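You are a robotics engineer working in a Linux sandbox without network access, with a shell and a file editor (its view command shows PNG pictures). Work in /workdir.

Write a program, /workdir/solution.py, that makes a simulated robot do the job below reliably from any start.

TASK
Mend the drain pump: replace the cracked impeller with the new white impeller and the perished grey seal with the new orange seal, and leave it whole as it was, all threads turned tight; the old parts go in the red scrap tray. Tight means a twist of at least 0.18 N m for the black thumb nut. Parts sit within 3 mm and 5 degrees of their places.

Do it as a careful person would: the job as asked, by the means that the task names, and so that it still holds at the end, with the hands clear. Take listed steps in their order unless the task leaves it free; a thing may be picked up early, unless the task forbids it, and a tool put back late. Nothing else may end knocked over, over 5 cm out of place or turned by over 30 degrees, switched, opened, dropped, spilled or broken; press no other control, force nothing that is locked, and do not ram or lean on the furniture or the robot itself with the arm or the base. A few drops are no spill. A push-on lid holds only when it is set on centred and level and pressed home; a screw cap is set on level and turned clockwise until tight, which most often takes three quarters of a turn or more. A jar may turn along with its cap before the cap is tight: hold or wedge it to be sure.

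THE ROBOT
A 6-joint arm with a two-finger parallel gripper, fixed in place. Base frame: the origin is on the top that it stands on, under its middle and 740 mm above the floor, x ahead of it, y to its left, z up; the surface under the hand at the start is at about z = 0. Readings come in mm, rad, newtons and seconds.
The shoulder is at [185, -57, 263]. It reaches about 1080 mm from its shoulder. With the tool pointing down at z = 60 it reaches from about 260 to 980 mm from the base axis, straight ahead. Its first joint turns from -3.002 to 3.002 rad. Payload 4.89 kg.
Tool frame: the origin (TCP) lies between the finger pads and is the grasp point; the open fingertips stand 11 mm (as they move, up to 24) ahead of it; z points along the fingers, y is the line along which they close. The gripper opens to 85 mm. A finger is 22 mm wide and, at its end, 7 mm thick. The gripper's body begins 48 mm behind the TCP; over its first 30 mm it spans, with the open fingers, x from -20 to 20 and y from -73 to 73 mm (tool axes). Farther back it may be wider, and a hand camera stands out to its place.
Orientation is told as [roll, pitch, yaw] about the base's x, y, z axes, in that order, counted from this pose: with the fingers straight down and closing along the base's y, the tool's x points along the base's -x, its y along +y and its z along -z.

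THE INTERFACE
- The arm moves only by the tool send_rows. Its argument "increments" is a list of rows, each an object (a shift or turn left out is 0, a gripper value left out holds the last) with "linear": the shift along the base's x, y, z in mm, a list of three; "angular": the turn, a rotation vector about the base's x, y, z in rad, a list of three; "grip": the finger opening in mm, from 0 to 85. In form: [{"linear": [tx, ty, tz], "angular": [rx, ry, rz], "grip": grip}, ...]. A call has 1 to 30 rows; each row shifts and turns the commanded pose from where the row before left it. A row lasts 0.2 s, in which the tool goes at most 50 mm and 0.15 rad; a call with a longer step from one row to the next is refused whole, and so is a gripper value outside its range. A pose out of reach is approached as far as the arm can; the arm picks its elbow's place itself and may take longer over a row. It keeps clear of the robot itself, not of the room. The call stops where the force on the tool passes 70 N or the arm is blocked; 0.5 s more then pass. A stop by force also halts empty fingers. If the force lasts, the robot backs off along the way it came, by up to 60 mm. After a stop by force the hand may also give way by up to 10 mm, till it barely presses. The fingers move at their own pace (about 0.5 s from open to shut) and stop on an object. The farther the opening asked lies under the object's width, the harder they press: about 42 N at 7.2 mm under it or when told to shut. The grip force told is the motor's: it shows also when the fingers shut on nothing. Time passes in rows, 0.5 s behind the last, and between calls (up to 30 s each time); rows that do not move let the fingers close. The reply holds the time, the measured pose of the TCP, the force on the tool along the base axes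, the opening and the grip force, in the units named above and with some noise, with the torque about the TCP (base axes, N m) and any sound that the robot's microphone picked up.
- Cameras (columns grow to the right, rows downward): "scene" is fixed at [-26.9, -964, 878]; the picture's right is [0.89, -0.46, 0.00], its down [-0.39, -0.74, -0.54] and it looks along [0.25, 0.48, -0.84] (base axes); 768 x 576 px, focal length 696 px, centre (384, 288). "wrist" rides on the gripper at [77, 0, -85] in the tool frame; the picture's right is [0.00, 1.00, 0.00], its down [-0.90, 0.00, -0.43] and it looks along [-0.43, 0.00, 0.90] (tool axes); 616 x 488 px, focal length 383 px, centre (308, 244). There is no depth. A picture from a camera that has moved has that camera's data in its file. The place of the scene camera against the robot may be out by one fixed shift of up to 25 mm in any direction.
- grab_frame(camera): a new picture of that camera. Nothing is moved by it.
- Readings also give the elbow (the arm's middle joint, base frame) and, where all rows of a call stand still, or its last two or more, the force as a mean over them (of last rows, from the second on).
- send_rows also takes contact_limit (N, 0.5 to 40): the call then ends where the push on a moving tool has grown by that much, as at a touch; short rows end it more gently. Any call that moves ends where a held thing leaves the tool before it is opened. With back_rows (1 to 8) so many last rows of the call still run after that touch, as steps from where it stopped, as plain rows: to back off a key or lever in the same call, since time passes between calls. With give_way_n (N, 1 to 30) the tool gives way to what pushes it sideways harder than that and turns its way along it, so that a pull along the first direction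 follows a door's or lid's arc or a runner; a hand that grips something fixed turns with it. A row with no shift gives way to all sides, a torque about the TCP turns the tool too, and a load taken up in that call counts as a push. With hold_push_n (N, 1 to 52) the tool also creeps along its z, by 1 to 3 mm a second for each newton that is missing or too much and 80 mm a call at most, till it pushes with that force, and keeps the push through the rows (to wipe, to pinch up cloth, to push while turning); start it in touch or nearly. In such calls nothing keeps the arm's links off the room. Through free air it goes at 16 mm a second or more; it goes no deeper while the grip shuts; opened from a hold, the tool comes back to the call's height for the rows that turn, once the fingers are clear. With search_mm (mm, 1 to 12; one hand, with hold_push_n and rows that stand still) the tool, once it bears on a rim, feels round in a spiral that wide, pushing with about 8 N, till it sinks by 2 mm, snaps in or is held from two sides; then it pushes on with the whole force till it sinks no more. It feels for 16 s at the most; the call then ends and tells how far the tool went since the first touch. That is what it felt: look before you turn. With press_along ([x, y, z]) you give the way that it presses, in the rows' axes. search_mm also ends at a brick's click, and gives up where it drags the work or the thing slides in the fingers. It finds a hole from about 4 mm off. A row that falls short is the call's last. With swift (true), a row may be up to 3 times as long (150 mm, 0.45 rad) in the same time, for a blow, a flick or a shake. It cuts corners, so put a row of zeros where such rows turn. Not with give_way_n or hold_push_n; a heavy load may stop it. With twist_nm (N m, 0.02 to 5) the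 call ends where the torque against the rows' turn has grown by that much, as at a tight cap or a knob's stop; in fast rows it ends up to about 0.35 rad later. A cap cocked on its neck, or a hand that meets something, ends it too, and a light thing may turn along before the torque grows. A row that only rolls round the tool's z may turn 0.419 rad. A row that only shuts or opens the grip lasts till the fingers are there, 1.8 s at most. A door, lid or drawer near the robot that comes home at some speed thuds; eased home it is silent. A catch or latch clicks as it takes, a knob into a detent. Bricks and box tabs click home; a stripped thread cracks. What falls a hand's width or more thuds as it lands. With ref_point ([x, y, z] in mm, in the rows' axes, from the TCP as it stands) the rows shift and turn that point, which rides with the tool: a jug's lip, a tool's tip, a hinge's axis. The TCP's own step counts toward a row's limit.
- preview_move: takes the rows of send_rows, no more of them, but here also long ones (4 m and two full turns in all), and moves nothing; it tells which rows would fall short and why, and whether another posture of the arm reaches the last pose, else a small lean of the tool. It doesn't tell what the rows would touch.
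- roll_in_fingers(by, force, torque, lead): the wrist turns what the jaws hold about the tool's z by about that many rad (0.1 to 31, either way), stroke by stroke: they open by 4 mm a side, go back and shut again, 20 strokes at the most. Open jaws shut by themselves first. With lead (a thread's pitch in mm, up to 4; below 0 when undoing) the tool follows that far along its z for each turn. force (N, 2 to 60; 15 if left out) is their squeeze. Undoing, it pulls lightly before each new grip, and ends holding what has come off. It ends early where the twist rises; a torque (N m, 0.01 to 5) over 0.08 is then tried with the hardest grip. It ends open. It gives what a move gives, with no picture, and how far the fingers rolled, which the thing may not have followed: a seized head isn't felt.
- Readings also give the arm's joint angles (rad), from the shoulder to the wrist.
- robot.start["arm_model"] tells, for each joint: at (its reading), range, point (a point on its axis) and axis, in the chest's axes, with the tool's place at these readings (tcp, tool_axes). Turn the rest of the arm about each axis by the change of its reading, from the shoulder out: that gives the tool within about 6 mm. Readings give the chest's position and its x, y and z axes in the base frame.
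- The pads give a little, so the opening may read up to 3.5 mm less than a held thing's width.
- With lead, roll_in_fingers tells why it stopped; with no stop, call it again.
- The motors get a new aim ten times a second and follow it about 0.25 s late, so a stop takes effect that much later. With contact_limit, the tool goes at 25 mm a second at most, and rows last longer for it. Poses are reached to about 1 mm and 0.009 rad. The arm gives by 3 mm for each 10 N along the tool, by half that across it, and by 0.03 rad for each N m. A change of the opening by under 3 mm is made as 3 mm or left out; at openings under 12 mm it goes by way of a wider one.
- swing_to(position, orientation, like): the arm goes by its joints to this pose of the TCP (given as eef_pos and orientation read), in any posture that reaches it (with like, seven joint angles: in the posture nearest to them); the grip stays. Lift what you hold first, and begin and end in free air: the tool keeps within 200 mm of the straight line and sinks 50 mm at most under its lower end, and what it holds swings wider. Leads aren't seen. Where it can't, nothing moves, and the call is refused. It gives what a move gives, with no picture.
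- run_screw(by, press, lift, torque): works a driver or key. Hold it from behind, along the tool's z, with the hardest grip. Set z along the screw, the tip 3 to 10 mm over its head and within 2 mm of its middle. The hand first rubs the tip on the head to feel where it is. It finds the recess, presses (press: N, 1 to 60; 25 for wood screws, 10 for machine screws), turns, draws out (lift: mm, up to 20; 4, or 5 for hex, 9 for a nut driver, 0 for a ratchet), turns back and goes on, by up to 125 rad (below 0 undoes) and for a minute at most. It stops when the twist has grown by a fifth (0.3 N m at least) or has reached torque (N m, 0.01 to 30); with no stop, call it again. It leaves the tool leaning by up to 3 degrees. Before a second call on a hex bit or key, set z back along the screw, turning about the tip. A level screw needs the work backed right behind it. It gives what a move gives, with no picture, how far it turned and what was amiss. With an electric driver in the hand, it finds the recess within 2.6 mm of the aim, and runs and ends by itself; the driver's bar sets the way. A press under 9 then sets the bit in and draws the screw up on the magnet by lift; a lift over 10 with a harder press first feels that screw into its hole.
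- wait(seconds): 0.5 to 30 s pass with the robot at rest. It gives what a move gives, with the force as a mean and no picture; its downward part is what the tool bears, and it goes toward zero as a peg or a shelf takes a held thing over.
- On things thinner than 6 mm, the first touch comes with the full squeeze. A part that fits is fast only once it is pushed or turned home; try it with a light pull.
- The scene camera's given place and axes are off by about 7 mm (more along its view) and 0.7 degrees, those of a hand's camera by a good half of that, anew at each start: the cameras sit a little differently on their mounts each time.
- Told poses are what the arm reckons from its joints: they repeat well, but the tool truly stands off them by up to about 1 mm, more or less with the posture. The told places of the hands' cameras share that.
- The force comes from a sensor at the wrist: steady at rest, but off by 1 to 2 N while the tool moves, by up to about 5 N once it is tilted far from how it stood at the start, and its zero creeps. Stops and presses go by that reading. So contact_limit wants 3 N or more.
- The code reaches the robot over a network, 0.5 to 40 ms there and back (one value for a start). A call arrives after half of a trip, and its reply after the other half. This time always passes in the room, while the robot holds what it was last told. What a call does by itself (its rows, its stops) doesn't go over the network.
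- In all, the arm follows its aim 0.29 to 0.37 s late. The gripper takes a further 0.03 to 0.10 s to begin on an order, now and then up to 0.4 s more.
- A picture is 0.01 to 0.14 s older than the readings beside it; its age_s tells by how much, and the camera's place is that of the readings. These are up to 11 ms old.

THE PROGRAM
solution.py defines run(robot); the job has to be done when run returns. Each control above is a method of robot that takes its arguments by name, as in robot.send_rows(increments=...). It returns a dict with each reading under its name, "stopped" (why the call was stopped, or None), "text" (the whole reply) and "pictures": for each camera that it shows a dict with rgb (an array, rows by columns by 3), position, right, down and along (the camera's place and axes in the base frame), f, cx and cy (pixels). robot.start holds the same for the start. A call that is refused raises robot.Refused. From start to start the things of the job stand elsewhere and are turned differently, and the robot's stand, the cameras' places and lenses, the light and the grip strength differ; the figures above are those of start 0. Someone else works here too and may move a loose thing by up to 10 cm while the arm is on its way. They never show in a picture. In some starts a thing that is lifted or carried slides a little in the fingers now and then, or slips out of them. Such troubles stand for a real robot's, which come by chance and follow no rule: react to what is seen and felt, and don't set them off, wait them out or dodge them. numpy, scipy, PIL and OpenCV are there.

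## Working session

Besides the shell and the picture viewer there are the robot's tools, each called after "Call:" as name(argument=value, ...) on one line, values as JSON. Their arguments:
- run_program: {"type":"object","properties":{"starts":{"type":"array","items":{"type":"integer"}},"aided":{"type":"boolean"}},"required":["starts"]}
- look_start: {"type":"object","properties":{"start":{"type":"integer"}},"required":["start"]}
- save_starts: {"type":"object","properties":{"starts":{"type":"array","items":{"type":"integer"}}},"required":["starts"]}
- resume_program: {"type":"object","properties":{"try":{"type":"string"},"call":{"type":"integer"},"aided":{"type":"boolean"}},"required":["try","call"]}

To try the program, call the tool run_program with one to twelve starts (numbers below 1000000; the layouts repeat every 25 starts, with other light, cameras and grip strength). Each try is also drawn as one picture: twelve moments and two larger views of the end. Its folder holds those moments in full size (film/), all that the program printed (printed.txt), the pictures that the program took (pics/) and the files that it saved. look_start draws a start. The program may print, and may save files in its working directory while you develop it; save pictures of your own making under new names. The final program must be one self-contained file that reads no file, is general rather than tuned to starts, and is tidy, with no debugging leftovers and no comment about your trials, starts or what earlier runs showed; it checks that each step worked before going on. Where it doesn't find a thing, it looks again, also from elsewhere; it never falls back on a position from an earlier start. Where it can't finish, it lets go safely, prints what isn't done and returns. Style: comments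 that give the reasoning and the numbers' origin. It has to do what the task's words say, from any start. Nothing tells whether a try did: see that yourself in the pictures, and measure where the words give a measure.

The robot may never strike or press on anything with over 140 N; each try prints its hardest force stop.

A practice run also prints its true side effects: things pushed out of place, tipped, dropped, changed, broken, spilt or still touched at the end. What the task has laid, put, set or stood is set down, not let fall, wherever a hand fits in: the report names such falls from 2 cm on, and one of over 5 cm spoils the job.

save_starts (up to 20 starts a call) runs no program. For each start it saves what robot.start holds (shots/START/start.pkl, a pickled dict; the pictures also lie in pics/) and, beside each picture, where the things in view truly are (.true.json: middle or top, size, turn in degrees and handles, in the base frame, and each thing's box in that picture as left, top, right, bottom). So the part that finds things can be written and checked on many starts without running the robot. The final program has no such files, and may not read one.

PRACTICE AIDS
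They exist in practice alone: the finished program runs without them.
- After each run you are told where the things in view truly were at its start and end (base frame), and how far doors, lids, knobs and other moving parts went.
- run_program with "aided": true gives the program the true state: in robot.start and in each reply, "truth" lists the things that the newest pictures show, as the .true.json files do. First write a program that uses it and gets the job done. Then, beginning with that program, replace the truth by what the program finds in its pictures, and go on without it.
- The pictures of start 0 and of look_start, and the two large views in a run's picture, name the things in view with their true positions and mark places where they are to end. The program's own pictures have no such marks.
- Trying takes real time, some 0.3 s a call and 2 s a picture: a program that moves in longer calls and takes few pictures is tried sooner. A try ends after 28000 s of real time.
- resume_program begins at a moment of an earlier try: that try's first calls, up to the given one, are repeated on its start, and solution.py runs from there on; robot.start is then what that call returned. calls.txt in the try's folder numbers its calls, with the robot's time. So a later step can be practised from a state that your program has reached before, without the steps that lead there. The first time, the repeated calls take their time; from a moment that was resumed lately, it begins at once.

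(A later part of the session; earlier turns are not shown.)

```bash
cd /workdir; cat src/a_head.py src/b_fit.py src/c_models.py
```

```text
import contextlib
import copy
import itertools
import math

import cv2
import numpy as np
from scipy.spatial.transform import Rotation

PI = math.pi
UP = np.array([0.0, 0.0, 1.0])
FLIP = np.diag([-1.0, 1.0, -1.0])  # the tool's axes at orientation [0, 0, 0]


def wrap(angle, period=2 * PI):
    return (angle + period / 2) % period - period / 2


def turn(vector):
    return Rotation.from_rotvec(vector).as_matrix()


def rotvec(axes):
    return Rotation.from_matrix(axes).as_rotvec()


def unit(v):
    return v / (np.linalg.norm(v, axis=-1, keepdims=True) + 1e-12)


class Pose:
    """A place and three axes (the columns of R)."""

    def __init__(self, p, R=np.eye(3)):
        self.p, self.R = np.array(p, float), R

    def __call__(self, points):
        return np.asarray(points, float) @ self.R.T + self.p

    def __mul__(self, other):
        return Pose(self(other.p), self.R @ other.R)

    def inverse(self):
        return Pose(-self.R.T @ self.p, self.R.T)

    def moved(self, step):
        """Shifted by step[:3] and turned on the spot by step[3:], in the outer axes."""
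        return Pose(self.p + step[:3], turn(step[3:]) @ self.R)

    def raised(self, dz):
        return Pose(self.p + dz * UP, self.R)

    def ahead(self, mm):
        """Shifted along its own z."""
        return Pose(self(mm * UP), self.R)

    def at_height(self, z):
        return self.raised(z - self.p[2])

    def angle_to(self, other):
        return np.linalg.norm(rotvec(other.R @ self.R.T))

    @property
    def yaw(self):
        return math.atan2(-self.R[0, 1], self.R[1, 1])

    @property
    def tilt(self):
        """A thing's angle from standing upright."""
        return math.acos(np.clip(self.R[2, 2], -1, 1))

    @property
    def lean(self):
        """The tool's angle from pointing straight down."""
        return PI - self.tilt


ORIGIN = Pose([0, 0, 0])


def upright(xy, z, yaw=0.0):
    return Pose([xy[0], xy[1], z], turn(yaw * UP))


def hand(xy, z, yaw, pitch=0.0):
    """The tool pointing down, pitched about the line along which it closes."""
    return Pose([xy[0], xy[1], z], turn(yaw * UP) @ turn([0, pitch, 0]) @ FLIP)


class Shape:
    """A thing's visible edges, and the convex solids that make up its body."""

    def __init__(self):
        self.points = self.tangents = self.corners = self.normals = np.zeros((0, 3))
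        self.levels, self.firsts = np.zeros(0), np.zeros(0, int)  # the solids' faces, and where each solid's begin
        self.rods = []

    def edge(self, points, tangents):
        self.points = np.vstack([self.points, points])
        self.tangents = np.vstack([self.tangents, np.broadcast_to(tangents, points.shape)])
        return self

    def line(self, a, b):
        a, b = np.array(a, float), np.array(b, float)
        n = max(2, int(np.linalg.norm(b - a) / 3))
        return self.edge(a + np.outer(np.linspace(0, 1, n + 2)[1:-1], b - a), unit(b - a))

    def circle(self, radius, z, at=ORIGIN):
        out = compass(max(16, int(3 * radius)))
        return self.edge(at(radius * out + z * UP), np.cross(UP, out) @ at.R.T)

    def body(self, corners, normals, levels, firsts, at):
        self.firsts = np.r_[self.firsts, firsts + len(self.levels)]
        self.corners = np.vstack([self.corners, at(corners)])
        self.normals = np.vstack([self.normals, normals @ at.R.T])
        self.levels = np.r_[self.levels, levels + normals @ at.R.T @ at.p]
        return self

    def solid(self, outline, z0, z1, at=ORIGIN):
        flat = np.array([[c[0], c[1], 0.0] for c in outline])
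        sides = unit(np.cross(np.roll(flat, -1, 0) - flat, UP))
        sides *= np.sign(sides[0] @ (flat[0] - flat.mean(0)))
        return self.body(np.vstack([flat + z0 * UP, flat + z1 * UP]), np.vstack([sides, UP, -UP]),
                         np.r_[np.sum(sides * flat, 1), z1, -z0], 0, at)

    def block(self, outline, z0, z1):
        for z in (z0, z1):
            for a, b in zip(outline, outline[1:] + outline[:1]):
                self.line([*a, z], [*b, z])
        return self.solid(outline, z0, z1)

    def rod(self, radius, z0, z1, at=ORIGIN, rims=None):
        for z in (z0, z1) if rims is None else rims:
            self.circle(radius, z, at)
        self.rods = self.rods + [(radius, z0, z1, at)]
        return self.solid(radius * compass(24), z0, z1, at)

    def tube(self, inner, outer, z0, z1):
        self.rods = self.rods + [(outer, z0, z1, ORIGIN)]
        out = compass(24)
        for a, b in zip(out, np.roll(out, 1, 0)):
            self.solid([(inner + 0.3) * a, outer * a, outer * b, (inner + 0.3) * b], z0, z1)
        return self.circle(inner, z0).circle(inner, z1).circle(outer, z0).circle(outer, z1)

    def plus(self, other, at=ORIGIN):
        """A new shape: this one with another fixed to it."""
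        both = copy.copy(self).edge(at(other.points), other.tangents @ at.R.T)
        both.rods = self.rods + [(r, z0, z1, at * own) for r, z0, z1, own in other.rods]
        return both.body(other.corners, other.normals, other.levels, other.firsts, at)

    def edges_from(self, eye):
        """All edges, with the rods' outlines as an eye at this place sees them."""
        seen = Shape().edge(self.points, self.tangents)
        for radius, z0, z1, at in self.rods:
            x, y, _ = at.inverse()(eye)
            if math.hypot(x, y) > 2 * radius and z1 - z0 > 6:
                for side in (-1, 1):
                    angle = math.atan2(y, x) + side * math.acos(radius / math.hypot(x, y))
                    foot = radius * np.array([math.cos(angle), math.sin(angle), 0])
                    seen.line(at(foot + z0 * UP), at(foot + z1 * UP))
        return seen.points, seen.tangents

    def hides(self, points, eye):
        """Which points have one of the solids between them and the eye."""
        # Shrunk by 0.15 mm, so that a solid doesn't hide its own front edges.
        gap = self.levels - 0.15 - points @ self.normals.T
        rate = (eye - points) @ self.normals.T
        t = gap / np.where(np.abs(rate) < 1e-9, 1e-9, rate)
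        enter = np.maximum.reduceat(np.where(rate < 0, t, 0), self.firsts, 1)
        leave = np.minimum.reduceat(np.where(rate >= 0, t, 1), self.firsts, 1)
        return np.any(enter < leave, 1)

    def gaps(self, points):
        """About how far the points are from the body; below 0 inside it."""
        return np.maximum.reduceat(points @ self.normals.T - self.levels, self.firsts, 1).min(1)


def compass(n):
    angles = np.arange(n) * 2 * PI / n
    return np.stack([np.cos(angles), np.sin(angles), 0 * angles], 1)


def rectangle(x0, x1, y0, y1):
    return [(x0, y0), (x1, y0), (x1, y1), (x0, y1)]


def tip_ahead(opening):
    """How far the fingertips stand ahead of the TCP: they swing on links 57.5 mm long."""
    return math.sqrt(57.5 ** 2 - (37 - (85.4 - opening) / 2) ** 2) - 33


def fingers(opening):
    """The gripper in the tool's frame, 2 mm too large so that its edges aren't matched."""
    shape, tip = Shape(), tip_ahead(opening)
    for side in (-1, 1):
        pad = side * (opening / 2 - 2)
        shape.solid(rectangle(-13, 13, pad, pad + side * 12), tip - 40, tip + 2)
        shape.solid(rectangle(-15, 15, pad, pad + side * 21), tip - 50, tip - 16)
        shape.solid(rectangle(-21, 21, pad, side * 75), tip - 80, tip - 36)
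    return shape.solid(rectangle(-22, 22, -75, 75), -110, -46)


class View:
    """One picture, with the camera's place corrected by what calibration has found."""

    def __init__(self, picture, tool=None, opening=85.0, fault=None, gains=1.0):
        self.rgb = picture['rgb'].astype(np.float32)
        axes = np.array([picture['right'], picture['down'], picture['along']]).T
        self.told = Pose(picture['position'], Rotation.from_matrix(axes).as_matrix())
        self.f, self.centre = picture['f'], np.array([picture['cx'], picture['cy']]) - 0.5
        self.tool, self.gains = tool, gains
        self.fault = np.zeros(6) if fault is None else fault
        self.blockers = Shape() if tool is None else Shape().plus(fingers(opening), tool)
        # The power lifts the dark parts, so that black on grey still makes an edge.
        self.tone = cv2.GaussianBlur((self.rgb / 255) ** 0.7, (0, 0), 0.6)
        self.grain = {}

    def from_tool(self):
        """The same picture, with the tool's frame for its world."""
        view, back = copy.copy(self), self.tool.inverse()
        view.told, view.blockers = back * self.told, Shape().plus(self.blockers, back)
        return view

    def behind(self, shape, pose=ORIGIN):
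        """The same picture, knowing that this shape hides what lies behind it."""
        view = copy.copy(self)
        view.blockers = self.blockers.plus(shape, pose)
        return view

    def camera(self, fault=None):
        fault = self.fault if fault is None else fault
        return self.told * Pose(fault[:3], turn(fault[3:6]))

    def project(self, points, fault=None):
        local = self.camera(fault).inverse()(points)
        return self.centre + self.f * local[..., :2] / np.maximum(local[..., 2:], 1.0)

    def mask(self, colour):
        return colour(*tints(cv2.GaussianBlur(self.rgb * self.gains, (0, 0), 0.8))).astype(np.float32)

    def inside(self, pixels, margin=3):
        size = np.array(self.rgb.shape[1::-1])
        return np.all((pixels > margin) & (pixels < size - 1 - margin), -1)

    def outline(self, shape, pose, blocked=True):
        """The shape's edges in view: points in its own frame, pixels and normals there."""
        eye = self.camera().p
        points, tangents = shape.edges_from(pose.inverse()(eye))
        pixels = self.project(pose(points))
        ahead = self.project(pose(points + 0.5 * tangents)) - pixels
        length = np.linalg.norm(ahead, axis=1)
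        keep = self.inside(pixels) & (length > 0.25 * length.max()) & ~shape.hides(points, pose.inverse()(eye))
        if blocked:
            keep[keep] = ~self.blockers.hides(pose(points[keep]), eye)
        return points[keep], pixels[keep], unit(ahead[keep])[:, ::-1] * [1, -1]

    def nearest_edges(self, pixels, normals, reach):
        """Along each normal, the offset in pixels and the strength of the likeliest edge."""
        steps = np.arange(-reach - 1, reach + 1.1, 0.5)
        profile = 0
        for aside in (-1.2, 0, 1.2):
            spots = (pixels + aside * normals[:, ::-1] * [1, -1])[:, None] + normals[:, None] * steps[:, None]
            profile = profile + sample(self.tone, spots) / 3
        slope = np.linalg.norm(profile[:, 2:] - profile[:, :-2], axis=2)
        left, middle, right = slope[:, :-2], slope[:, 1:-1], slope[:, 2:]
        merit = np.where((middle >= left) & (middle > right), np.sqrt(middle), 0) * np.exp(-(steps[2:-2] / reach) ** 2)
        pick = np.arange(len(pixels)), merit.argmax(1)
        bend = np.minimum(left[pick] - 2 * middle[pick] + right[pick], -1e-6)
        offsets = steps[2:-2][pick[1]] + np.clip(0.25 * (left[pick] - right[pick]) / bend, -0.25, 0.25)
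        return offsets, np.where(merit[pick] > 0, middle[pick], 0)

    def edge_field(self, blur):
        """Edge strength by direction (as the doubled angle), spread over some pixels."""
        if blur not in self.grain:
            gx, gy = (cv2.Sobel(self.tone, cv2.CV_32F, *d) / 8 for d in ((1, 0), (0, 1)))
            field = np.dstack([(gx * gx - gy * gy).sum(2), (2 * gx * gy).sum(2)])
            field /= np.linalg.norm(field, axis=2, keepdims=True) + CLEAR_EDGE ** 2
            self.grain[blur] = cv2.GaussianBlur(field, (0, 0), blur)
        return self.grain[blur]


CLEAR_EDGE = 0.025  # step in tone per pixel; the cameras' grain stays under half of it


def sample(image, pixels):
    pixels = pixels.astype(np.float32)
    return cv2.remap(image, pixels[..., 0], pixels[..., 1], cv2.INTER_LINEAR)


def slide(view, shape, pose, span, turns=(0.0,)):
    """The best match when the shape is slid over its plane by up to span and turned."""
    scale = view.f / np.linalg.norm(view.camera().p - pose.p)
    step = max(1.5 / scale, span / 14)
    field = view.edge_field(round(max(1.0, 0.6 * step * scale), 1))
    shifts = np.arange(-math.ceil(span / step), math.ceil(span / step) + 1) * step
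    shifts = np.array([[x, y, 0] for x in shifts for y in shifts])
    best = (-1.0, pose)
    for angle in turns:
        turned = pose.moved([0, 0, 0, 0, 0, angle])
        points, _, normals = view.outline(shape, turned)
        if len(points) < 12:
            continue
        every = max(1, len(points) // 200)
        points, (nx, ny) = points[::every], normals[::every].T
        seen = sample(field, view.project(turned(points) + shifts[:, None]))
        scores = (seen[..., 0] * (nx * nx - ny * ny) + seen[..., 1] * 2 * nx * ny).mean(1)
        if scores.max() > best[0]:
            best = (scores.max(), Pose(turned.p + shifts[scores.argmax()], turned.R))
    return best


def solve(matches, pose, freedom, fault, trust):
    """Robust least squares of edge offsets over the pose and the camera's fault.

    freedom and trust hold how far each of their numbers may be expected to go; 0 fixes it.
    """
    spread = np.r_[freedom, trust]
    free = np.flatnonzero(spread)

    def offsets(x):
        moved = pose.moved(x[:6])
        return np.concatenate([np.sum((view.project(moved(points), fault + x[6:]) - pixels) * normals, 1)
                               for view, points, pixels, normals, _ in matches])

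    strength = np.concatenate([m[4] for m in matches])
    x = np.zeros(len(spread))
    first = offsets(x)
    slopes = np.stack([(offsets(1e-3 * spread[i] * np.eye(len(x))[i]) - first) / 1e-3 for i in free], 1)
    known = (np.r_[np.zeros(6), fault] / np.where(spread > 0, spread, 1))[free]
    step = np.zeros(len(free))
    for _ in range(8):
        left = first + slopes @ step
        width = max(0.35, 1.5 * np.median(np.abs(left[strength > 0.3])) if strength.max() > 0.3 else 1)
        weights = strength / (1 + (left / width) ** 2) / width ** 2
        step = -np.linalg.solve(slopes.T * weights @ slopes + np.eye(len(free)), slopes.T * weights @ first + known)
    x[free] = step * spread[free]
    return pose.moved(x[:6]), fault + x[6:]


def match(view, shape, pose, reach):
    points, pixels, normals = view.outline(shape, pose)
    if len(points) == 0:
        return view, points, pixels, normals, np.zeros(0)
    offsets, strength = view.nearest_edges(pixels, normals, reach)
    return view, points, pixels + normals * offsets[:, None], normals, strength ** 2 / (strength ** 2 + CLEAR_EDGE ** 2)


ON_TOP = (5, 5, 0, 0, 0, 0.1)  # a thing on a level top can only slide and turn
NO_FAULT = np.zeros(6)


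def fit(views, shape, pose, freedom=ON_TOP, trust=NO_FAULT, reaches=(4, 3, 2, 2, 1.5)):
    """Draws the shape onto the pictures' edges. Gives the pose and the share of edges met."""
    fault = views[0].fault
    for reach in reaches:
        matches = [match(view, shape, pose, reach) for view in views]
        if sum(len(m[1]) for m in matches) < 12:
            return pose, 0.0
        pose, fault = solve(matches, pose, freedom, fault, trust)
        for view in views:
            view.fault = fault
    return pose, float(np.mean([agreement(view, shape, pose) for view in views]))


def edges_met(view, shape, pose):
    """Which of the shape's edge points the picture shows within a pixel."""
    points, pixels, normals = view.outline(shape, pose)
    if len(points) < 12:
        return np.zeros(1, bool)
    offsets, strength = view.nearest_edges(pixels, normals, 2)
    return (np.abs(offsets) < 1) & (strength > 0.7 * CLEAR_EDGE)


def agreement(view, shape, pose):
    return float(edges_met(view, shape, pose).mean())


def evidence(views, shape, pose):
    """The edges met beyond the half that chance may give, so that a hidden shape proves nothing."""
    return sum(np.sum(edges_met(view, shape, pose) - 0.5) for view in views) / len(shape.points)


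# The things as measured in the wrist camera's pictures, in mm. Each has its origin in the middle
# of its underside, save the motor, whose heights count from the table. The studs lie along the
# pump's x, the outlet points along its -y.
BOARD, FLANGE, BOSS, SHAFT, EAR, STUD_TOP, STUD_X = 9.0, 75.0, 85.0, 104.0, 117.0, 131.0, 54.0
IMPELLER_SEAT, TRAY_FLOOR, LEAFLET = 88.0, 4.0, 270.0
THREAD = 6.0  # a nut rises by this much before its thread lets go
LEAD = 1.0  # and by this much in one turn

# What is round in the chamber and in an impeller; the search begins with that.
POT = Shape().rod(33.1, 0, 39.8).rod(15.1, 42, 69.8, rims=[69.8]).circle(12.2, 69.8)
HUB = Shape().rod(19.1, 0, 1.8).rod(7.55, 1.8, 22.7, rims=[22.7]).circle(6.3, 24.7)
NUT = Shape().rod(13.55, 7.3, 16.6).rod(8.35, 0.3, 7.3, rims=[0.3]).circle(3.1, 0).circle(3.1, 18)
SEAL = Shape().tube(23.3, 27.85, 1.6, 11.4)


def make_motor():
    shape = Shape().block(rectangle(-84.9, 84.9, -59.8, 59.8), BOARD, 23)
    half = [(68, -14), (68, 14), (22, 40), (-22, 40)]
    shape.block(half + [(-x, -y) for x, y in half], 70, 73.8)
    shape.solid(rectangle(-28, 28, -53, -20), 25, 62).solid(rectangle(-33, 33, -25, 25), 21, 70)
    shape.rod(22.7, FLANGE, 84.8, rims=[84.8]).solid(3 * compass(6), BOSS, SHAFT)
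    for x in (-STUD_X, STUD_X):
        shape.rod(2.8, FLANGE, 129.5, Pose([x, 0, 0]), rims=[129.5])
    return shape


def make_chamber():
    shape = Shape().plus(POT)
    for side in (-1, 1):
        ear = [(side * 34, -12), (side * 66.2, -12), (side * 66.2, 12), (side * 34, 12)]
        shape.solid(ear, 35, 41.8).circle(4.1, 41.8, Pose([side * STUD_X, 0, 0]))
        for z in (35, 41.8):
            for a, b in zip(ear, ear[1:]):
                shape.line([*a, z], [*b, z])
    outlet = Pose([0, 0, 24.8], turn([PI / 2, 0, 0]))
    return shape.rod(10.1, 33, 54, outlet, rims=[]).solid(11 * compass(24), 54, 59, outlet).circle(9.7, 60.1, outlet)


def make_impeller():
    shape, vane = HUB, Shape().solid(rectangle(7, 18.7, -1.2, 1.2), 2, 12.4)
    for y in (-1.2, 1.2):
        vane.line([7.5, y, 12.4], [18.7, y, 12.4]).line([18.7, y, 2.6], [18.7, y, 12.4])
    for k in range(4):
        shape = shape.plus(vane, upright((0, 0), 0, k * PI / 2))
    return shape


def make_tray():
    shape = Shape().solid(rectangle(-72, 72, -57, 57), 0, TRAY_FLOOR)
    for k, (along, out) in enumerate([(75, 60), (60, 75)] * 2):
        wall = Shape().solid(rectangle(-along, along, out - 2.4, out), 0, 27.1)
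        for y in (out - 2.4, out):
            wall.line([13 - along, y, 27.1], [along - 13, y, 27.1])  # the corners are rounded
        shape = shape.plus(wall, upright((0, 0), 0, k * PI / 2))
    return shape


MOTOR, CHAMBER, IMPELLER, TRAY = make_motor(), make_chamber(), make_impeller(), make_tray()
```

```bash
cd /workdir; cat src/d_search.py src/e_arm.py
```

```text
def tints(rgb):
    """Red over green and green over blue, as shares of the whole light, and the brightness."""
    r, g, b = np.moveaxis(rgb, -1, 0)
    whole = r + g + b + 1
    return (r - g) / whole, (g - b) / whole, whole / 3


def white_balance(rgb):
    """Gains that undo a camera's colour cast, by the table's green."""
    pixels = cv2.GaussianBlur(rgb.astype(np.float32), (0, 0), 1.5).reshape(-1, 3)
    green = pixels[is_green(*tints(pixels))]
    if len(green) < 2000:
        return np.ones(3, np.float32)
    mean = np.median(green, 0)
    return (TABLE_GREEN * mean.sum() / mean).astype(np.float32)


TABLE_GREEN = np.array([0.301, 0.379, 0.320])  # its shares of red, green and blue in white light


# Colours only point out where to try a shape, so their bounds are wide enough for any cast.
def is_wood(rg, gb, light):
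    yellow = np.interp(light, (190, 235), (0.068, 0.035))  # glare washes it out
    return (rg > -0.003) & (rg < 0.11) & (gb > yellow / 2) & (gb < 0.15) & (rg + gb > yellow) & (light > 70)


def is_green(rg, gb, light):
    return (rg < -0.035) & (gb > 0.005) & (light > 30)


def is_blue(rg, gb, light):
    return (rg + gb < -0.08) & (gb < -0.03) & (light > 25)


def is_red(rg, gb, light):
    return (rg > 0.13) & (gb < 0.05) & (light > 35)


def is_orange(rg, gb, light):
    return (rg > 0.13) & (gb > 0.03) & (light > 35)


def is_pale(rg, gb, light):
    return (rg > -0.03) & (rg < 0.05) & (np.abs(gb) < 0.035) & (light > 95)


def is_grey(rg, gb, light):
    return (np.abs(rg + 0.01) < 0.03) & (gb > -0.06) & (gb < 0.025) & (light > 70)


def is_stained(rg, gb, light):
    return (rg > 0) & (rg < 0.12) & (gb > 0.02) & (light > 50) & (light < 170)


def is_dark(rg, gb, light):
    return (np.abs(rg) < 0.07) & (np.abs(gb) < 0.07) & (light < 105)


def is_dull(rg, gb, light):
    return is_dark(rg, gb, 0.7 * light)


class Kind:
    """A kind of thing, as the search knows it.

    Its colour covers a patch of about this size at this level over its origin. It looks the same
    after a turn by period (0 for a round thing); core is the part of its shape that is round.
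    """

    def __init__(self, shape, colour, size, level, top, period=0.0, core=None):
        self.shape, self.colour, self.core = shape, colour, core or shape
        self.size, self.level, self.top, self.period = size, level, top, period
        self.radius = size[0] / 2

    def turns(self):
        """The turns to try from the patch's own; a step moves the rim by some 5 mm."""
        step = 5 / self.radius
        if self.period < PI:
            return np.arange(0, self.period + 1e-9, step)
        return np.concatenate([half + step * np.arange(-3, 4) for half in np.arange(0, self.period - 1, PI)])

    def middle(self, pose):
        return pose.ahead(self.top / 2).p


class Chart:
    """A square grid on the table, seen from above."""

    def __init__(self, middle, reach, cell):
        steps = np.arange(-reach, reach + cell, cell)
        self.xy = np.stack(np.meshgrid(middle[0] + steps, middle[1] + steps, indexing='ij'), -1)
        self.cell = cell

    def paint(self, views, colour, z):
        """Which cells, at this height, show this colour in any of the views."""
        cells = np.dstack([self.xy, np.full(self.xy.shape[:2], z)])
        return np.max([sample(view.mask(colour), view.project(cells)) for view in views], 0)

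    def patches(self, layer, size):
        """How much better the layer fills a rectangle than the band round it, and at which turn."""
        band = 4 + 0.12 * size[0]
        half = math.ceil((math.hypot(*size) / 2 + band) / self.cell)
        x, y = np.mgrid[-half:half + 1, -half:half + 1] * self.cell
        angles = np.arange(18) * PI / 18 if size[0] != size[1] else np.zeros(1)
        scores = []
        for c, s in zip(np.cos(angles), np.sin(angles)):
            beyond = np.maximum(np.abs(c * x + s * y) - size[0] / 2, np.abs(c * y - s * x) - size[1] / 2)
            inner, outer = beyond <= 0, (beyond > 0) & (beyond <= band)
            scores.append(cv2.filter2D(layer, -1, (inner / inner.sum() - outer / outer.sum()).astype(np.float32)))
        return np.max(scores, 0), angles[np.argmax(scores, 0)]

    def blur(self, layer, mm):
        return cv2.GaussianBlur(layer.astype(np.float32), (0, 0), mm / self.cell)

    def opened(self, mask, mm):
        """The mask without what is narrower than this."""
        size = round(mm / self.cell) | 1
        brush = cv2.getStructuringElement(cv2.MORPH_ELLIPSE, (size, size))
        return cv2.morphologyEx(mask.astype(np.uint8), cv2.MORPH_OPEN, brush) > 0

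    def depth(self, mask):
        """How far each cell lies inside the mask, in mm; below 0 outside it."""
        inner, outer = (cv2.distanceTransform(m.astype(np.uint8), cv2.DIST_L2, 5) for m in (mask, ~mask))
        return np.clip(inner - outer, -1e4, 1e4) * self.cell

    def hull(self, xy):
        """The mask of all that lies between these points."""
        mask = np.zeros(self.xy.shape[:2], np.uint8)
        if len(xy):
            cv2.fillConvexPoly(mask, cv2.convexHull(self.index(xy)[:, ::-1].astype(np.int32)), 1)
        return mask > 0

    def index(self, xy):
        index = np.round((np.asarray(xy)[..., :2] - self.xy[0, 0]) / self.cell).astype(int)
        return np.clip(index, 0, len(self.xy) - 1)

    def at(self, layer, xy):
        index = self.index(xy)
        return layer[index[..., 0], index[..., 1]]

    def away(self, xy):
        return np.linalg.norm(self.xy - np.asarray(xy)[:2], axis=-1)

    def peaks(self, layer, least, apart, count):
        layer, found = layer.copy(), []
        while len(found) < count and layer.max() > least:
            found.append(self.xy.reshape(-1, 2)[layer.argmax()])
            layer[self.away(found[-1]) < apart] = least
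        return found


def board_guesses(view, hub):
    """Where, in the arm's reach, a view from afar shows the most wood with blue on it."""
    chart = Chart(hub, 1000, 8)
    wood = chart.paint([view], is_wood, BOARD)
    blue = chart.paint([view], is_blue, BOARD) * (chart.blur(wood, 50) > 0.2)
    reach = (chart.away(hub) > 380) & (chart.away(hub) < 760)
    return chart.peaks(chart.blur(wood + 4 * blue, 120) * reach, 0.1, 350, 2)


class Ground:
    """What pictures from above tell of the work top round a place on the board.

    Each layer tells how far a cell lies inside: the board, bare wood or table, the room that board
    and table make up together, and the space that is free of anything tall.
    """

    def __init__(self, views, middle, hub):
        chart = self.chart = Chart(middle, 600, 4)
        wood, green, red = (chart.paint(views, colour, BOARD) > 0.5 for colour in (is_wood, is_green, is_red))
        # The pump and the mat may cut the board's wood in pieces; other wood lies far off.
        _, pieces = cv2.connectedComponents(chart.opened(wood, 24).astype(np.uint8))
        board = chart.hull(chart.xy[np.isin(pieces, pieces[(chart.away(middle) < 200) & (pieces > 0)])])
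        self.board = chart.depth(board)
        self.bare = np.maximum(chart.depth(~chart.opened(~wood, 8) & board),
                               chart.depth(~chart.opened(~green, 8) & ~board))
        _, pieces = cv2.connectedComponents((~chart.opened(~(board | green | red), 44)).astype(np.uint8))
        room = pieces == max(1, chart.at(pieces, middle))
        self.room = chart.depth(room)
        # Whatever else is near the board counts as tall, like the leaflet; only the robot's foot doesn't.
        self.free = chart.depth(room | (self.board < -240) | (chart.away(hub) < 260))

    def height(self, xy, margin=2.0):
        """The ground's height, with the board taken as larger by the margin."""
        return BOARD * (self.chart.at(self.board, xy) > -margin)


def sightings(views, kind, chart, allowed, height):
    """Upright poses at which a thing's colour stands out, with how well its shape fits, the best first.

    height tells for a place how high the thing's origin would lie there.
    """
    paint = chart.paint(views, kind.colour, height(chart.xy.mean((0, 1))) + kind.level)
    scores, angles = chart.patches(paint, kind.size)
    found = []
    for xy in chart.peaks(scores * allowed, max(0.06, 0.2 * (scores * allowed).max()), kind.radius, 6):
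        guess = upright(xy, height(xy), chart.at(angles, xy))
        view = max(views, key=lambda v: len(v.outline(kind.shape, guess)[0]))
        _, pose = slide(view, kind.shape, guess, 10 + 0.15 * kind.radius, kind.turns())
        pose, share = fit([view], kind.shape, pose)
        found.append((share, pose))
    return sorted(found, key=lambda f: -f[0])


BOX = np.array([80.0, 80.0, 28.0])  # within this, a thing's picture shifts but hardly changes
# Axes that point every way, some 22 degrees apart.
ATTITUDES = [turn(heading * UP) @ turn([0, tilt, 0]) for tilt in np.arange(9) * PI / 8
             for heading in np.linspace(0, 2 * PI, max(1, round(16 * math.sin(tilt))), endpoint=False)]


class Hunt:
    """The search of several close views for a part that may lie any way up.

    possible tells of a pose whether the part can lie so.
    """

    def __init__(self, views, kind, possible):
        self.views, self.kind, self.possible = views, kind, possible
        self.radius = kind.core.corners[:, 0].max()
        self.step = 0.12 * self.radius  # in mm, and about as many pixels
        self.edges = [self.edge_maps(view) for view in views]
        self.pose, self.merit = None, 0.0

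    def edge_maps(self, view):
        """For twelve directions, one map under another: how near an edge of the part's colour runs that way."""
        coloured = cv2.dilate(view.mask(self.kind.colour), np.ones((7, 7), np.uint8))
        brush = cv2.getStructuringElement(cv2.MORPH_ELLIPSE, (round(1.8 * self.step) | 1,) * 2)
        maps = (np.maximum(0, view.edge_field(0.1) @ way[:2]) ** 2 * coloured for way in compass(12).astype(np.float32))
        return np.vstack([cv2.GaussianBlur(cv2.dilate(m, brush), (0, 0), 0.45 * self.step) for m in maps])

    def scores(self, shape, pose, spots):
        """For each view, how well its maps bear out the shape when it is slid by each of the spots."""
        for view, edges, slid in zip(self.views, self.edges, spots):
            _, pixels, normals = view.outline(shape, pose, blocked=False)
            ways = np.round(np.arctan2(normals[:, 1], normals[:, 0]) * 12 / PI) % 12
            pixels = (pixels + np.outer(ways, [0, len(view.rgb)]))[::len(pixels) // 60 + 1]
            yield sample(edges, pixels + slid[:, None]).mean(1) if len(pixels) >= 12 else np.zeros(len(slid))

    def guesses(self, middle):
        """Slides the part's round core through a box in all attitudes. Gives the best few at two places."""
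        sides = (np.arange(-side / 2, side / 2 + self.step, self.step) for side in BOX)
        shifts = np.stack(np.meshgrid(*sides), -1).reshape(-1, 3)
        # Shifts that fall on the same spot of a picture are scored once.
        spots, indices = zip(*(np.unique(np.round((view.project(middle + shifts) - view.project(middle)) / self.step) * self.step,
                                         axis=0, return_inverse=True) for view in self.views))
        poses = [Pose(middle, axes).ahead(-self.kind.top / 2) for axes in ATTITUDES]
        scores = np.array([sum(seen[index.ravel()] for seen, index in zip(self.scores(self.kind.core, pose, spots), indices))
                           for pose in poses]) / len(self.views)
        for _ in range(2):
            if scores.max() < 0.38:
                return
            near = np.linalg.norm((shifts - shifts[scores.max(0).argmax()])[:, :2], axis=1) < 1.5 * self.radius
            for k in np.argsort(-scores[:, near].max(1))[:5]:
                yield Pose(poses[k].p + shifts[near][scores[k, near].argmax()], poses[k].R)
            scores[:, near] = 0

    def spun(self, guess):
        """The core's pose from a guess, turned about its axis till the rest of the shape fits best."""
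        pose, _ = fit(self.views, self.kind.core, guess, (3, 3, 3, 0.2, 0.2, 0.2), reaches=(5, 4, 3, 2))
        poses = (pose * upright((0, 0), 0, angle) for angle in np.arange(0, self.kind.period + 1e-9, 4 / self.kind.radius))
        return max(poses, key=lambda p: sum(self.scores(self.kind.shape, p, np.zeros((len(self.views), 1, 2))))[0])

    def weigh(self, guess):
        pose, _ = fit(self.views, self.kind.shape, guess, (2, 2, 2, 0.1, 0.1, 0.1))
        merit = evidence(self.views, self.kind.shape, pose)
        if merit > self.merit and self.possible(pose):
            self.pose, self.merit = pose, merit

    def through(self, middles):
        """Searches the boxes round these points in turn. Gives the part's pose, or None.

        The evidence for a part comes to 0.55 and more; clutter gives 0.35 at the most.
        """
        for middle in middles:
            for guess in self.guesses(middle):
                self.weigh(self.spun(guess))
            if self.merit > 0.5:
                break
        if self.pose is None:
            return None
        # A fit may have caught the wrong ones of like edges, so it is begun anew from all round.
        for guess in self.guesses(self.kind.middle(self.pose)):
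            self.weigh(self.spun(guess))
        self.weigh(self.pose * upright((0, 0), 0, PI))
        self.weigh(self.pose.ahead(self.kind.top) * Pose([0, 0, 0], FLIP))
        for nudge in np.diag([3, 3, 4, 0.15, 0.15, 0.15]):
            self.weigh(self.pose.moved(nudge))
            self.weigh(self.pose.moved(-nudge))
        return self.pose if self.merit > 0.42 else None


class Mishap(Exception):
    """A step went wrong in a way that a fresh look and another try may mend."""


class Dropped(Mishap):
    """What the hand carried has left it."""


STILL = {}  # a row that doesn't move
ROLL = 2.85  # the wrist rolls to 3.05 rad either way
WRIST = 242.0  # its middle lies this far behind the TCP
STIFFNESS = np.array([6.5, 6.5, 3.0])  # N per mm, with the tool pointing down


class Arm:
    """Moves in the base frame. Every move counts from the measured pose, so errors don't add up."""

    def __init__(self, robot):
        self.robot, start = robot, robot.start
        self.heard, self.carrying = '', False
        self.note(start)
        model = start['arm_model']
        self.hub = (start['chest position'] + np.array(model['point'][0]) @ start['chest axes'])[:2]
        # The wrist stands this far beside the plane in which the arm bends.
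        self.side = abs(np.subtract(model['tcp'], model['point'][0]) @ model['axis'][1])
        self.mount = self.tool.inverse() * View(start['pictures']['wrist']).told

    def note(self, reply):
        self.tool = Pose(reply['eef_pos'], Rotation.from_euler('xyz', reply['orientation']).as_matrix() @ FLIP)
        self.opening, self.roll = reply['grip_width'], reply['joint angles'][6]
        self.force, self.twist = np.array(reply.get('mean force', reply['contact_force'])), reply['torque'][2]
        self.heard += str(reply.get('heard', ''))
        self.stopped = reply['stopped'] or next((key for key in reply if 'out of reach' in key), '')

    def call(self, rows, **options):
        try:
            self.note(self.robot.send_rows(increments=rows, **options))
        except self.robot.Refused as refusal:
            raise Mishap(f'a move was refused ({refusal})') from None

    def send(self, rows, **options):
        """Runs the rows and tells whether they all ran."""
        for first in range(0, len(rows), 30):
            self.call(rows[first:first + 30], **options)
            stopped = self.stopped
            if self.carrying and 'left the tool' in stopped:
                self.call([STILL] * 3)  # emptied fingers shut in this time
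            if self.carrying and self.opening < 3:
                raise Dropped('the part slipped from the fingers')
            if stopped:
                return False
        return True

    # The arm's build

    def heading(self, tool):
        """The first joint's angle at this pose."""
        x, y = tool.ahead(-WRIST).p[:2] - self.hub
        return math.atan2(y, x) - math.asin(min(1.0, self.side / math.hypot(x, y)))

    def hinge(self, tool):
        """The axis about which shoulder and elbow bend at this pose."""
        return turn(self.heading(tool) * UP)[:, 1]

    def roll_at(self, tool):
        x, y, _ = self.hinge(tool) @ tool.R
        return math.atan2(x, y)

    def rolled(self, xy, z, roll, pitch=0.0):
        """The pose at this place in which the wrist has about this roll."""
        return hand(xy, z, self.heading(hand(xy, z, 0)) - roll, pitch)

    def balls(self, tool, opening, width):
        """Middles and radii of balls that fill the hand and the wrist, for fingers that shut on this width."""
        pad, tip = opening / 2, tip_ahead(width)
        finger = [(x, pad + 3.5, tip - back, 3.5) for x in (-7.5, 0, 7.5) for back in (3.5, 10.5, 17.5)]
        finger += [(-3, pad + 8, tip - 28, 10), (3, pad + 8, tip - 28, 10), (0, pad + 12, tip - 50, 16), (0, 52, -42, 21)]
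        body = [(0, 0, -68, 20), (0, 0, -95, 42), (82, 0, -92, 28), (0, 0, -140, 42), (0, 0, -190, 50), (0, 0, -WRIST, 55)]
        balls = np.array(finger + [(x, -y, z, r) for x, y, z, r in finger] + body)
        # The joint before the wrist lies 100 mm from it, and the forearm ends beside that.
        hinge = self.hinge(tool)
        joint = tool.ahead(-WRIST).p + 100 * unit(np.cross(hinge, tool.R[:, 2]))
        return np.vstack([tool(balls[:, :3]), joint, joint - self.side * hinge]), np.r_[balls[:, 3], 55, 55]

    # Moves

    def path(self, start, goal, step=45.0, angle=0.14):
        """Rows that go round the robot, and turn the way that keeps the wrist off its stops."""
        def polar(pose):
            x, y = pose.p[:2] - self.hub
            lean = rotvec(turn(-pose.yaw * UP) @ pose.R @ FLIP)
            return np.r_[math.hypot(x, y), math.atan2(y, x), pose.p[2], pose.yaw, lean]

        begin = polar(start)
        change = polar(goal) - begin
        change[1] = wrap(change[1])
        way_round = wrap(self.heading(goal) - self.heading(start)) - self.roll_at(goal) + self.roll_at(start)
        change[3] = way_round + wrap(change[3] - way_round)
        length = np.linalg.norm([change[0], change[1] * (begin[0] + max(0, change[0])), change[2]])
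        count = max(1, math.ceil(max(length / step, (abs(change[3]) + np.linalg.norm(change[4:])) / angle)))
        rows, last = [], start
        for share in np.arange(1, count + 1) / count:
            r, bearing, z, yaw, *lean = begin + share * change
            xy = self.hub + [r * math.cos(bearing), r * math.sin(bearing)]
            here = Pose([*xy, z], turn(yaw * UP) @ turn(lean) @ FLIP)
            rows.append({'linear': (here.p - last.p).tolist(), 'angular': rotvec(here.R @ last.R.T).tolist()})
            last = here
        return rows

    def reaches(self, goal, clear):
        over = goal.at_height(clear + 150 * goal.lean)
        rows = self.path(self.tool, over, 120, 0.6) + self.path(over, goal, 120)
        try:
            return 'would fall short' not in self.robot.preview_move(increments=rows)
        except self.robot.Refused:
            return False

    def go(self, goal, opening=None):
        """A move through free air, as far as the arm reaches."""
        for _ in range(3):
            rows = self.path(self.tool, goal) + [STILL]
            if opening is not None:
                rows[0]['grip'] = opening
            if self.send(rows) or 'reach' in self.stopped:
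                return
            # Fingertips that pressed on a part count as having held it; that stop is harmless.
            if self.stopped and 'left the tool' not in self.stopped:
                break
        raise Mishap('the arm met something on its way')

    def creep(self, goal, limit, step):
        """A slow move that ends at a touch. Tells whether it did."""
        self.send(self.path(self.tool, goal, step), contact_limit=limit)
        return 'force' in self.stopped

    def feel(self, z, limit=3.0, step=1.5):
        return self.creep(self.tool.at_height(z), limit, step)

    def rise(self, z):
        if self.tool.p[2] < z - 3:
            self.go(self.tool.at_height(z))

    def travel(self, goal, clear, opening=None):
        """Up to the clear height, across, and down by feel; a small correction is made where the hand is."""
        def far():
            return np.linalg.norm((goal.p - self.tool.p)[:2]) > 12 or self.tool.angle_to(goal) > 0.2

        clear += 150 * max(goal.lean, self.tool.lean)  # a leaning hand swings its wrist wide and low
        if far() or goal.p[2] >= clear:
            self.rise(clear)
            self.go(goal.at_height(max(clear, goal.p[2])), opening)
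        elif opening is not None and abs(opening - self.opening) > 2:
            self.grip(opening)
        if goal.p[2] < clear and (far() or self.creep(goal, 10, 10)):
            raise Mishap("the hand didn't get down to its place")

    def settle(self, goal):
        """A move ends up to 1 mm off its aim; a few small ones halve that."""
        for _ in range(3):
            if np.abs(goal.p - self.tool.p).max() < 0.5 and self.tool.angle_to(goal) < 0.012:
                return
            self.send(self.path(self.tool, goal))

    def lower(self, goal, limit=5.0, up=UP):
        """Comes down on the goal, mending its line on the way. Tells whether it touched.

        The joints' play depends on the way they last moved, so the corrections go downward too.
        """
        for above in (8, 3, 0):
            if (self.tool.p - goal.p) @ up > above + 1 or above == 0:
                if self.creep(Pose(goal.p + above * up, goal.R), limit, 4 if above else 1.5):
                    return True
        return False

    def ease(self):
        """Gives way to what pushes on the hand, so that it doesn't jump when the fingers open."""
        for _ in range(3):
            self.send([STILL, STILL])
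            if np.abs(self.force).max() < 2 + 5 * self.tool.lean:  # leaning puts the sensor off
                return
            self.send([{'linear': np.clip(0.9 * self.force / STIFFNESS, -15, 15).tolist()}])

    def grip(self, opening, rest=0):
        self.send([{'grip': opening}] + [STILL] * rest)

    def spin(self, angle, lead=0.0, step=0.41, **options):
        """Turns about the vertical, rising by lead for each turn anticlockwise."""
        count = max(1, math.ceil(abs(angle) / step))
        row = {'angular': [0, 0, angle / count], 'linear': [0, 0, lead * angle / count / (2 * PI)]}
        return self.send([row] * count, **options)

    def press(self, force):
        """Pushes down ever harder, till something snaps home or the force is reached."""
        self.heard = ''
        for _ in range(30):
            if self.force[2] > force or 'snap' in self.heard:
                return
            # Pushed along the tool, the arm also leans sideways; that is taken out as it comes.
            shift = np.clip(0.7 * self.force / STIFFNESS, -1, 1)
            shift[2] = -np.clip((force + 2 - self.force[2]) / STIFFNESS[2], 0.7, 2.5)
            self.send([{'linear': shift.tolist()}, STILL, STILL])
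```

```bash
cd /workdir; cat src/f_cell.py
```

```text
class Lost(Mishap):
    """A sign that a thing isn't where it was thought to be."""

    def __init__(self, thing, sign="the picture doesn't show the"):
        super().__init__(f'{sign} {thing.name}')
        self.thing = thing


class Unfinished(Exception):
    """The job can't go on."""


AROUND = np.arange(12) * PI / 6


class Grasp:
    """A way to hold a part, which is this wide there.

    The pads pinch it within span of this level over its origin, so far aside from its axis, and
    their tips reach this deep past the pinch.
    """

    def __init__(self, width, opening, level, span, depth, aside=0.0, yaws=AROUND):
        self.width, self.opening, self.level, self.span = width, opening, level, span
        self.depth, self.aside, self.yaws = depth, aside, yaws

    def tool(self, yaw, pitch=0.0):
        """The tool's pose in the part's frame."""
        return hand((0, 0), self.level, yaw, pitch) * Pose([0, self.aside, self.depth - tip_ahead(self.width)])

    def bite(self, held):
        """How far the pinch lies inside the pads' edges, with the part at this pose in the tool's frame."""
        x, _, z = held(np.outer(self.level + np.linspace(-1, 1, 5) * self.span, UP)).T
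        return np.minimum(11 - np.abs(x), tip_ahead(self.width) - z).max()


class Thing(Kind):
    """One thing of the job. It is fitted with the first of its grasps; others serve when it has tipped.

    where is 'pump', 'hand', 'loose' or 'tray'. Before it is pressed or screwed home it stands proud of its seat.
    """

    def __init__(self, name, kind, grasps=(), seat=None, proud=0.0, where='loose'):
        super().__init__(*kind)
        self.name, self.grasps, self.seat, self.proud, self.where = name, grasps, seat, proud, where
        self.pose = None
        # The share of its edges that it must show; a large thing meets few by chance.
        self.enough = 0.45 if self.radius > 60 else 0.6


def make_nut(name, x):
    return Thing(name, (NUT, is_dark, (25, 25), 15, 18), [Grasp(26.3, 38, 12, 4, 6)], Pose([x, 0, EAR]), THREAD, 'pump')


def make_wheel(name, colour, where):
    """An impeller is held by its hub, the fingertips just over the vanes, or else across its disc."""
    grasps = [Grasp(14.8, 26, 19.5, 3, 5, yaws=np.arange(4) * PI / 2), Grasp(38.0, 50, 1, 0, 6, yaws=np.arange(8) * PI / 4)]
    return Thing(name, (IMPELLER, colour, (34, 34), 6, 24.7, PI / 2, HUB), grasps, Pose([0, 0, IMPELLER_SEAT]), 1.5, where)


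def make_ring(name, colour, where):
    """A seal is held by its wall, as it squashes when held across."""
    return Thing(name, (SEAL, colour, (54, 54), 10, 12), [Grasp(6.7, 16, 9, 2.5, 3.2, 24.3)], Pose([0, 0, FLANGE]), 8, where)


SEEN = 0.55  # share of its edges that the pump shows where it is; elsewhere it stays under 0.45
ROUND_THE_WRIST = (-2.35, -0.8, 0.8, 2.35)


class Cell:
    """Keeps track of where everything is, and finds what isn't where it was."""

    def __init__(self, robot):
        self.robot, self.arm = robot, Arm(robot)
        self.fault, self.gains, self.ground = np.zeros(6), None, None
        self.load = self.grasp = self.held = None  # what the hand carries, how, and its pose in the tool's frame
        self.pump = Thing('pump', (MOTOR, is_blue, (170, 120), 23, 145, 2 * PI))
        self.tray = Thing('scrap tray', (TRAY, is_red, (150, 120), 25, 28, PI))
        self.nuts = [make_nut('first thumb nut', STUD_X), make_nut('second thumb nut', -STUD_X)]
        # By its inlet, so that the camera sees both ears, or else by its skirt.
        grasps = [Grasp(30.7, 45, 62, 6, 8, yaws=(PI / 2, -PI / 2)), Grasp(30.7, 45, 62, 6, 8), Grasp(66.2, 82, 20, 15, 8)]
        self.chamber = Thing('chamber', (CHAMBER, is_grey, (100, 60), 40, 70, 2 * PI, POT), grasps, Pose([0, 0, FLANGE]), 0, 'pump')
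        self.old_impeller = make_wheel('cracked impeller', is_stained, 'pump')
        self.new_impeller = make_wheel('new impeller', is_pale, 'loose')
        self.old_seal = make_ring('perished seal', is_dull, 'pump')
        self.new_seal = make_ring('new seal', is_orange, 'loose')
        self.parts = self.nuts + [self.chamber, self.old_impeller, self.new_impeller, self.old_seal, self.new_seal]
        self.pump.shape = self.pump_with()

    # What is where

    def pump_with(self, but=None):
        shape = MOTOR
        for part in self.parts:
            covered = self.chamber.where == 'pump' and part not in self.nuts + [self.chamber]
            if part.where == 'pump' and part is not but and not covered:
                shape = shape.plus(part.shape, part.seat)
        return shape

    def record(self, part, where, pose=None):
        part.where, part.pose = where, pose
        self.load = part if where == 'hand' else None
        self.arm.carrying = where == 'hand'
        self.pump.shape = self.pump_with()

    def seat(self, part):
        return self.pump.pose * part.seat

    def bodies(self, but):
        """The shapes and poses of all that stands about."""
        loose = [(t.shape, t.pose) for t in [self.tray] + self.parts if t is not but and t.pose]
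        return [(self.pump_with(but), self.pump.pose)] + loose

    def scene(self, but):
        scene = Shape()
        for shape, pose in self.bodies(but):
            scene = scene.plus(shape, pose)
        return scene

    def clear(self):
        """The TCP's height at which the hand and its load pass over everything."""
        if not self.load:
            return 200.0
        swing = np.linalg.norm(self.held(self.load.shape.corners), axis=1).max()
        return max(200.0, self.scene(None).corners[:, 2].max() + swing + 14)

    # Pictures

    def look(self):
        picture = self.robot.grab_frame(camera='wrist')['pictures']['wrist']
        if self.gains is None:
            self.gains = white_balance(picture['rgb'])
        view = View(picture, self.arm.tool, self.arm.opening, self.fault, self.gains)
        if not self.load:
            return view
        self.check_load(view)
        return view.behind(self.load.shape, view.tool * self.held)

    def check_load(self, view):
        """Finds how the load sits in the fingers now."""
        near, shape = view.from_tool(), self.load.shape
        twist = 0.02 if self.load.period else 0  # a round thing's turn can't be seen
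        held, share = fit([near], shape, self.held, (1, 0.5, 0, 0, 0, twist), reaches=(3, 2, 2, 1.5))
        if share < 0.6 or np.linalg.norm(held.p - self.held.p) > 1.2:
            # Between two pads a thing can slide along them and swing about the line of closing.
            pivot = Pose([0, 0, tip_ahead(self.arm.opening) - 4])
            tries = [slide(near, shape, pivot.moved([0, 0, down, 0, swing, 0]) * pivot.inverse() * self.held, 7)
                     for down in (-3, 0, 3, 6, 9) for swing in np.arange(-4, 5) * 0.1]
            for _, guess in sorted(tries, key=lambda t: -t[0])[:4]:
                other, better = fit([near], shape, guess, (2, 1, 2, 0.02, 0.05, twist), reaches=(6, 4, 3, 2, 2, 1.5))
                if better > share + 0.03:
                    held, share = other, better
        if share > 0.4:
            self.held = held

    def from_above(self, xy, height):
        """Pictures straight down on a place, with the hand on each side of the camera in turn."""
        out = np.asarray(xy)[:2] - self.arm.hub
        xy = self.arm.hub + unit(out) * np.clip(np.linalg.norm(out), 430, 720)
        for roll in sorted(ROUND_THE_WRIST, reverse=self.arm.roll > 0):
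            eye = self.arm.rolled(xy, height, roll, self.arm.mount.tilt)
            self.arm.travel(eye * Pose(-self.arm.mount.p), LEAFLET, None if self.load else 85)
            yield self.look()

    def from_around(self, xy):
        """Close pictures of a place, from four sides and two heights."""
        for roll in sorted(ROUND_THE_WRIST, reverse=self.arm.roll > 0):
            self.arm.travel(self.arm.rolled(xy, 255 if abs(roll) > PI / 2 else 215, roll), self.clear(), 0)
            yield self.look()

    # Finding things

    def places(self):
        """Where the pump may stand: by the fixed camera, else anywhere in front of the robot."""
        picture = self.robot.grab_frame(camera='scene')['pictures']['scene']
        yield from board_guesses(View(picture, gains=white_balance(picture['rgb'])), self.arm.hub)
        for bearing in (0, -0.7, -1.4, 0.7, 1.4):
            yield self.arm.hub + 560 * np.array([math.cos(bearing), math.sin(bearing)])

    def find_pump(self):
        for place in self.places():
            for view in self.from_above(place, 580):
                ground = Ground([view], place, self.arm.hub)
                found = sightings([view], self.pump, ground.chart, ground.room > 0, lambda xy: 0.0)
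                if found and found[0][0] > SEEN:
                    return found[0][1]
        raise Unfinished('the pump is nowhere to be seen')

    def calibrate(self):
        """Finds how the wrist camera truly sits, from views of the pump from all sides and two heights."""
        pose, shape = self.find_pump(), self.pump.shape
        high = list(self.from_above(pose.p, 580))
        views = high + list(self.from_around(pose.p))
        # The camera's place is told to about 4 mm and 0.4 degrees.
        trust, matches = np.array([6, 6, 6, 0.015, 0.015, 0.015]), []
        for view in views:
            points, pixels, normals = view.outline(shape, slide(view, shape, pose, 20, (-0.03, 0, 0.03))[1])
            matches.append((view, points, pixels, normals, np.ones(len(points))))
        pose, fault = solve(matches, pose, (20, 20, 0, 0, 0, 0.1), self.fault, trust)
        for view in views:
            view.fault = fault
        pose, _ = fit(views, shape, pose, trust=trust, reaches=(6, 5, 4, 3, 3, 2, 2, 1.5))
        # The pump may have been moved between two of the pictures.
        if min(agreement(view, shape, pose) for view in views) < SEEN:
            raise Mishap("the pictures of the pump don't agree")
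        self.pump.pose, self.fault = pose, views[0].fault
        self.ground = Ground(high, pose.p, self.arm.hub)
        for thing in (self.tray, self.new_seal, self.new_impeller):
            if not self.spot(thing, high):
                self.search(thing)

    def spot(self, thing, views):
        """Looks for an upright thing all over these views, save where others are known to be."""
        chart = self.ground.chart
        allowed = self.ground.room > 0
        for other in [self.pump, self.tray] + self.parts:
            if other is not thing and other.pose:
                allowed = allowed & (chart.away(other.pose.p) > 0.5 * other.size[1])
        height = (lambda xy: 0.0) if thing is self.pump else self.ground.height
        found = sightings(views, thing, chart, allowed, height)
        if found and found[0][0] > thing.enough:
            thing.pose = found[0][1]
            return True
        return False

    def search(self, thing):
        """Looks from above: round the pump, then on all sides of it."""
        middle = self.pump.pose.p
        for place, height in [(middle, 580)] + [(middle + 200 * out, 460) for out in compass(4)]:
            for view in self.from_above(place, height):
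                if self.spot(thing, [view]):
                    return
        raise Unfinished(f'the {thing.name} is nowhere to be seen')

    def survey(self):
        """Checks from above whether anything has been moved."""
        views = list(self.from_above(self.pump.pose.p, 520))
        for thing in [self.pump, self.tray] + self.parts:
            if thing.where == 'loose' and thing.pose and thing.pose.tilt < 0.05:
                if not any(self.follow(thing, view) for view in views):
                    self.spot(thing, views)

    def boxes(self, part, xy, scene):
        """Where round a place a part may lie, the nearest first: on the ground, and on what stands there."""
        steps = [np.array([x, y]) for x in range(-2, 3) for y in range(-2, 3) if abs(x * y) < 4]
        for step in sorted(steps, key=np.linalg.norm):
            middle = xy + step * BOX[:2]
            if self.ground.chart.at(self.ground.room, middle) > -BOX[0] / 2:
                near = np.linalg.norm(scene.corners[:, :2] - middle, axis=1) < BOX[0]
                for z in np.arange(BOARD, scene.corners[near, 2].max(initial=BOARD) + 1, BOX[2]):
                    yield np.r_[middle, z + part.top / 2 + 4]

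    def can_lie(self, part, pose, scene):
        """A part can't be sunk into the ground or into other things, nor be where its twin is."""
        corners = pose(part.shape.corners)
        twins = [other.middle(other.pose or self.seat(other)) for other in self.parts
                 if other.shape is part.shape and other is not part]
        return (np.all(corners[:, 2] > self.ground.height(corners, -8) - 3) and scene.gaps(corners).min() > -4
                and all(np.linalg.norm(twin - part.middle(pose)) > 10 for twin in twins))

    def locate(self, part):
        """Finds a part that has fallen or been moved, however it lies: near where it was, then farther off."""
        chart, scene, was = self.ground.chart, self.scene(part), part.pose or self.seat(part)
        reach = chart.away(self.arm.hub)
        barred = (self.ground.room < 0) | (self.ground.free < 20) | (reach < 380) | (reach > 820)
        for station in chart.peaks(-chart.away(was.p) - 1e4 * barred, -700, 240, 9):
            views = [view.behind(scene) for view in self.from_around(station)]
            hunt = Hunt(views, part, lambda pose: self.can_lie(part, pose, scene))
            pose = hunt.through(self.boxes(part, station, scene))
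            if pose:
                return self.found(part, pose, was)
        raise Unfinished(f'the {part.name} is nowhere to be seen')

    def found(self, part, pose, was):
        """Records where a part turned up."""
        middle, axis = part.middle(pose), pose.R[:, 2]
        if not part.period:
            # A seal is the same either way up. A round part is best gripped along its level diameter.
            axis = -axis if part.shape is SEAL and axis[2] < 0 else axis
            axes = turn(math.atan2(axis[1], axis[0]) * UP) @ turn([0, math.acos(np.clip(axis[2], -1, 1)), 0])
            pose = Pose(middle, axes).ahead(-part.top / 2)
        if np.linalg.norm(middle - part.middle(was)) < 3 and axis @ was.R[:, 2] > 0.99:
            part.enough -= 0.1  # it was there after all, and shows few of its edges in this place
        stands = pose.tilt * part.radius < 2.5  # as near as the pictures tell
        if stands:
            z, floor = middle[2] - part.top / 2, self.ground.height(middle)
            pose = upright(middle, floor if abs(z - floor) < 2.5 else z, pose.yaw)
        off_seat = pose.p - self.seat(part).p
        in_tray = np.all(np.abs(self.tray.pose.inverse()(middle)) < (70, 55, 22))
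        if stands and math.hypot(*off_seat[:2]) < 3 and -4 < off_seat[2] < part.proud + 3:
            self.record(part, 'pump')
        else:
            self.record(part, 'tray' if in_tray and part.where == 'tray' else 'loose', pose)

    def follow(self, thing, view):
        """Corrects a thing's pose by a view. Tells whether it is still near where it was."""
        if thing is not self.pump:
            view = view.behind(self.scene(thing))
        pose, share = fit([view], thing.shape, thing.pose)
        if share < 0.7:
            turns = np.array([0, -4, 4]) / thing.radius if thing.period else (0.0,)
            other, better = fit([view], thing.shape, slide(view, thing.shape, thing.pose, 12, turns)[1])
            if better > share:
                pose, share = other, better
        if share > thing.enough:
            thing.pose = pose
        return share > thing.enough

    def on_seat(self, part, view):
        """A part's pose on or just over its seat, as a close view shows it."""
        view, seat = view.behind(self.pump_with(part), self.pump.pose), self.seat(part)
        guesses = [seat.moved([0, 0, up, 0, 0, angle]) for up in np.arange(0, part.proud + 2, 3)
                   for angle in (part.turns() if part.period < PI else [0])]
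        freedom = (1, 1, 2, 0.03, 0.03, 0) if part.shape is SEAL else (0, 0, 2, 0, 0, 0.1 * part.period)
        pose, share = max((fit([view], part.shape, guess, freedom) for guess in guesses), key=lambda f: f[1])
        if share < part.enough - 0.1:
            raise Lost(part)
        return pose

    def line_up(self, thing, goal, opening=None):
        """Brings the hand to goal(), which depends on where the thing is, till a picture confirms it."""
        for _ in range(5):
            self.arm.travel(goal(), self.clear(), opening)
            view = self.look()
            if not self.follow(thing, view):
                raise Lost(thing)
            if np.linalg.norm(goal().p - self.arm.tool.p) < 6 and self.arm.tool.angle_to(goal()) < 0.1:
                return view
        raise Mishap(f"the hand doesn't get to the {thing.name}")
```

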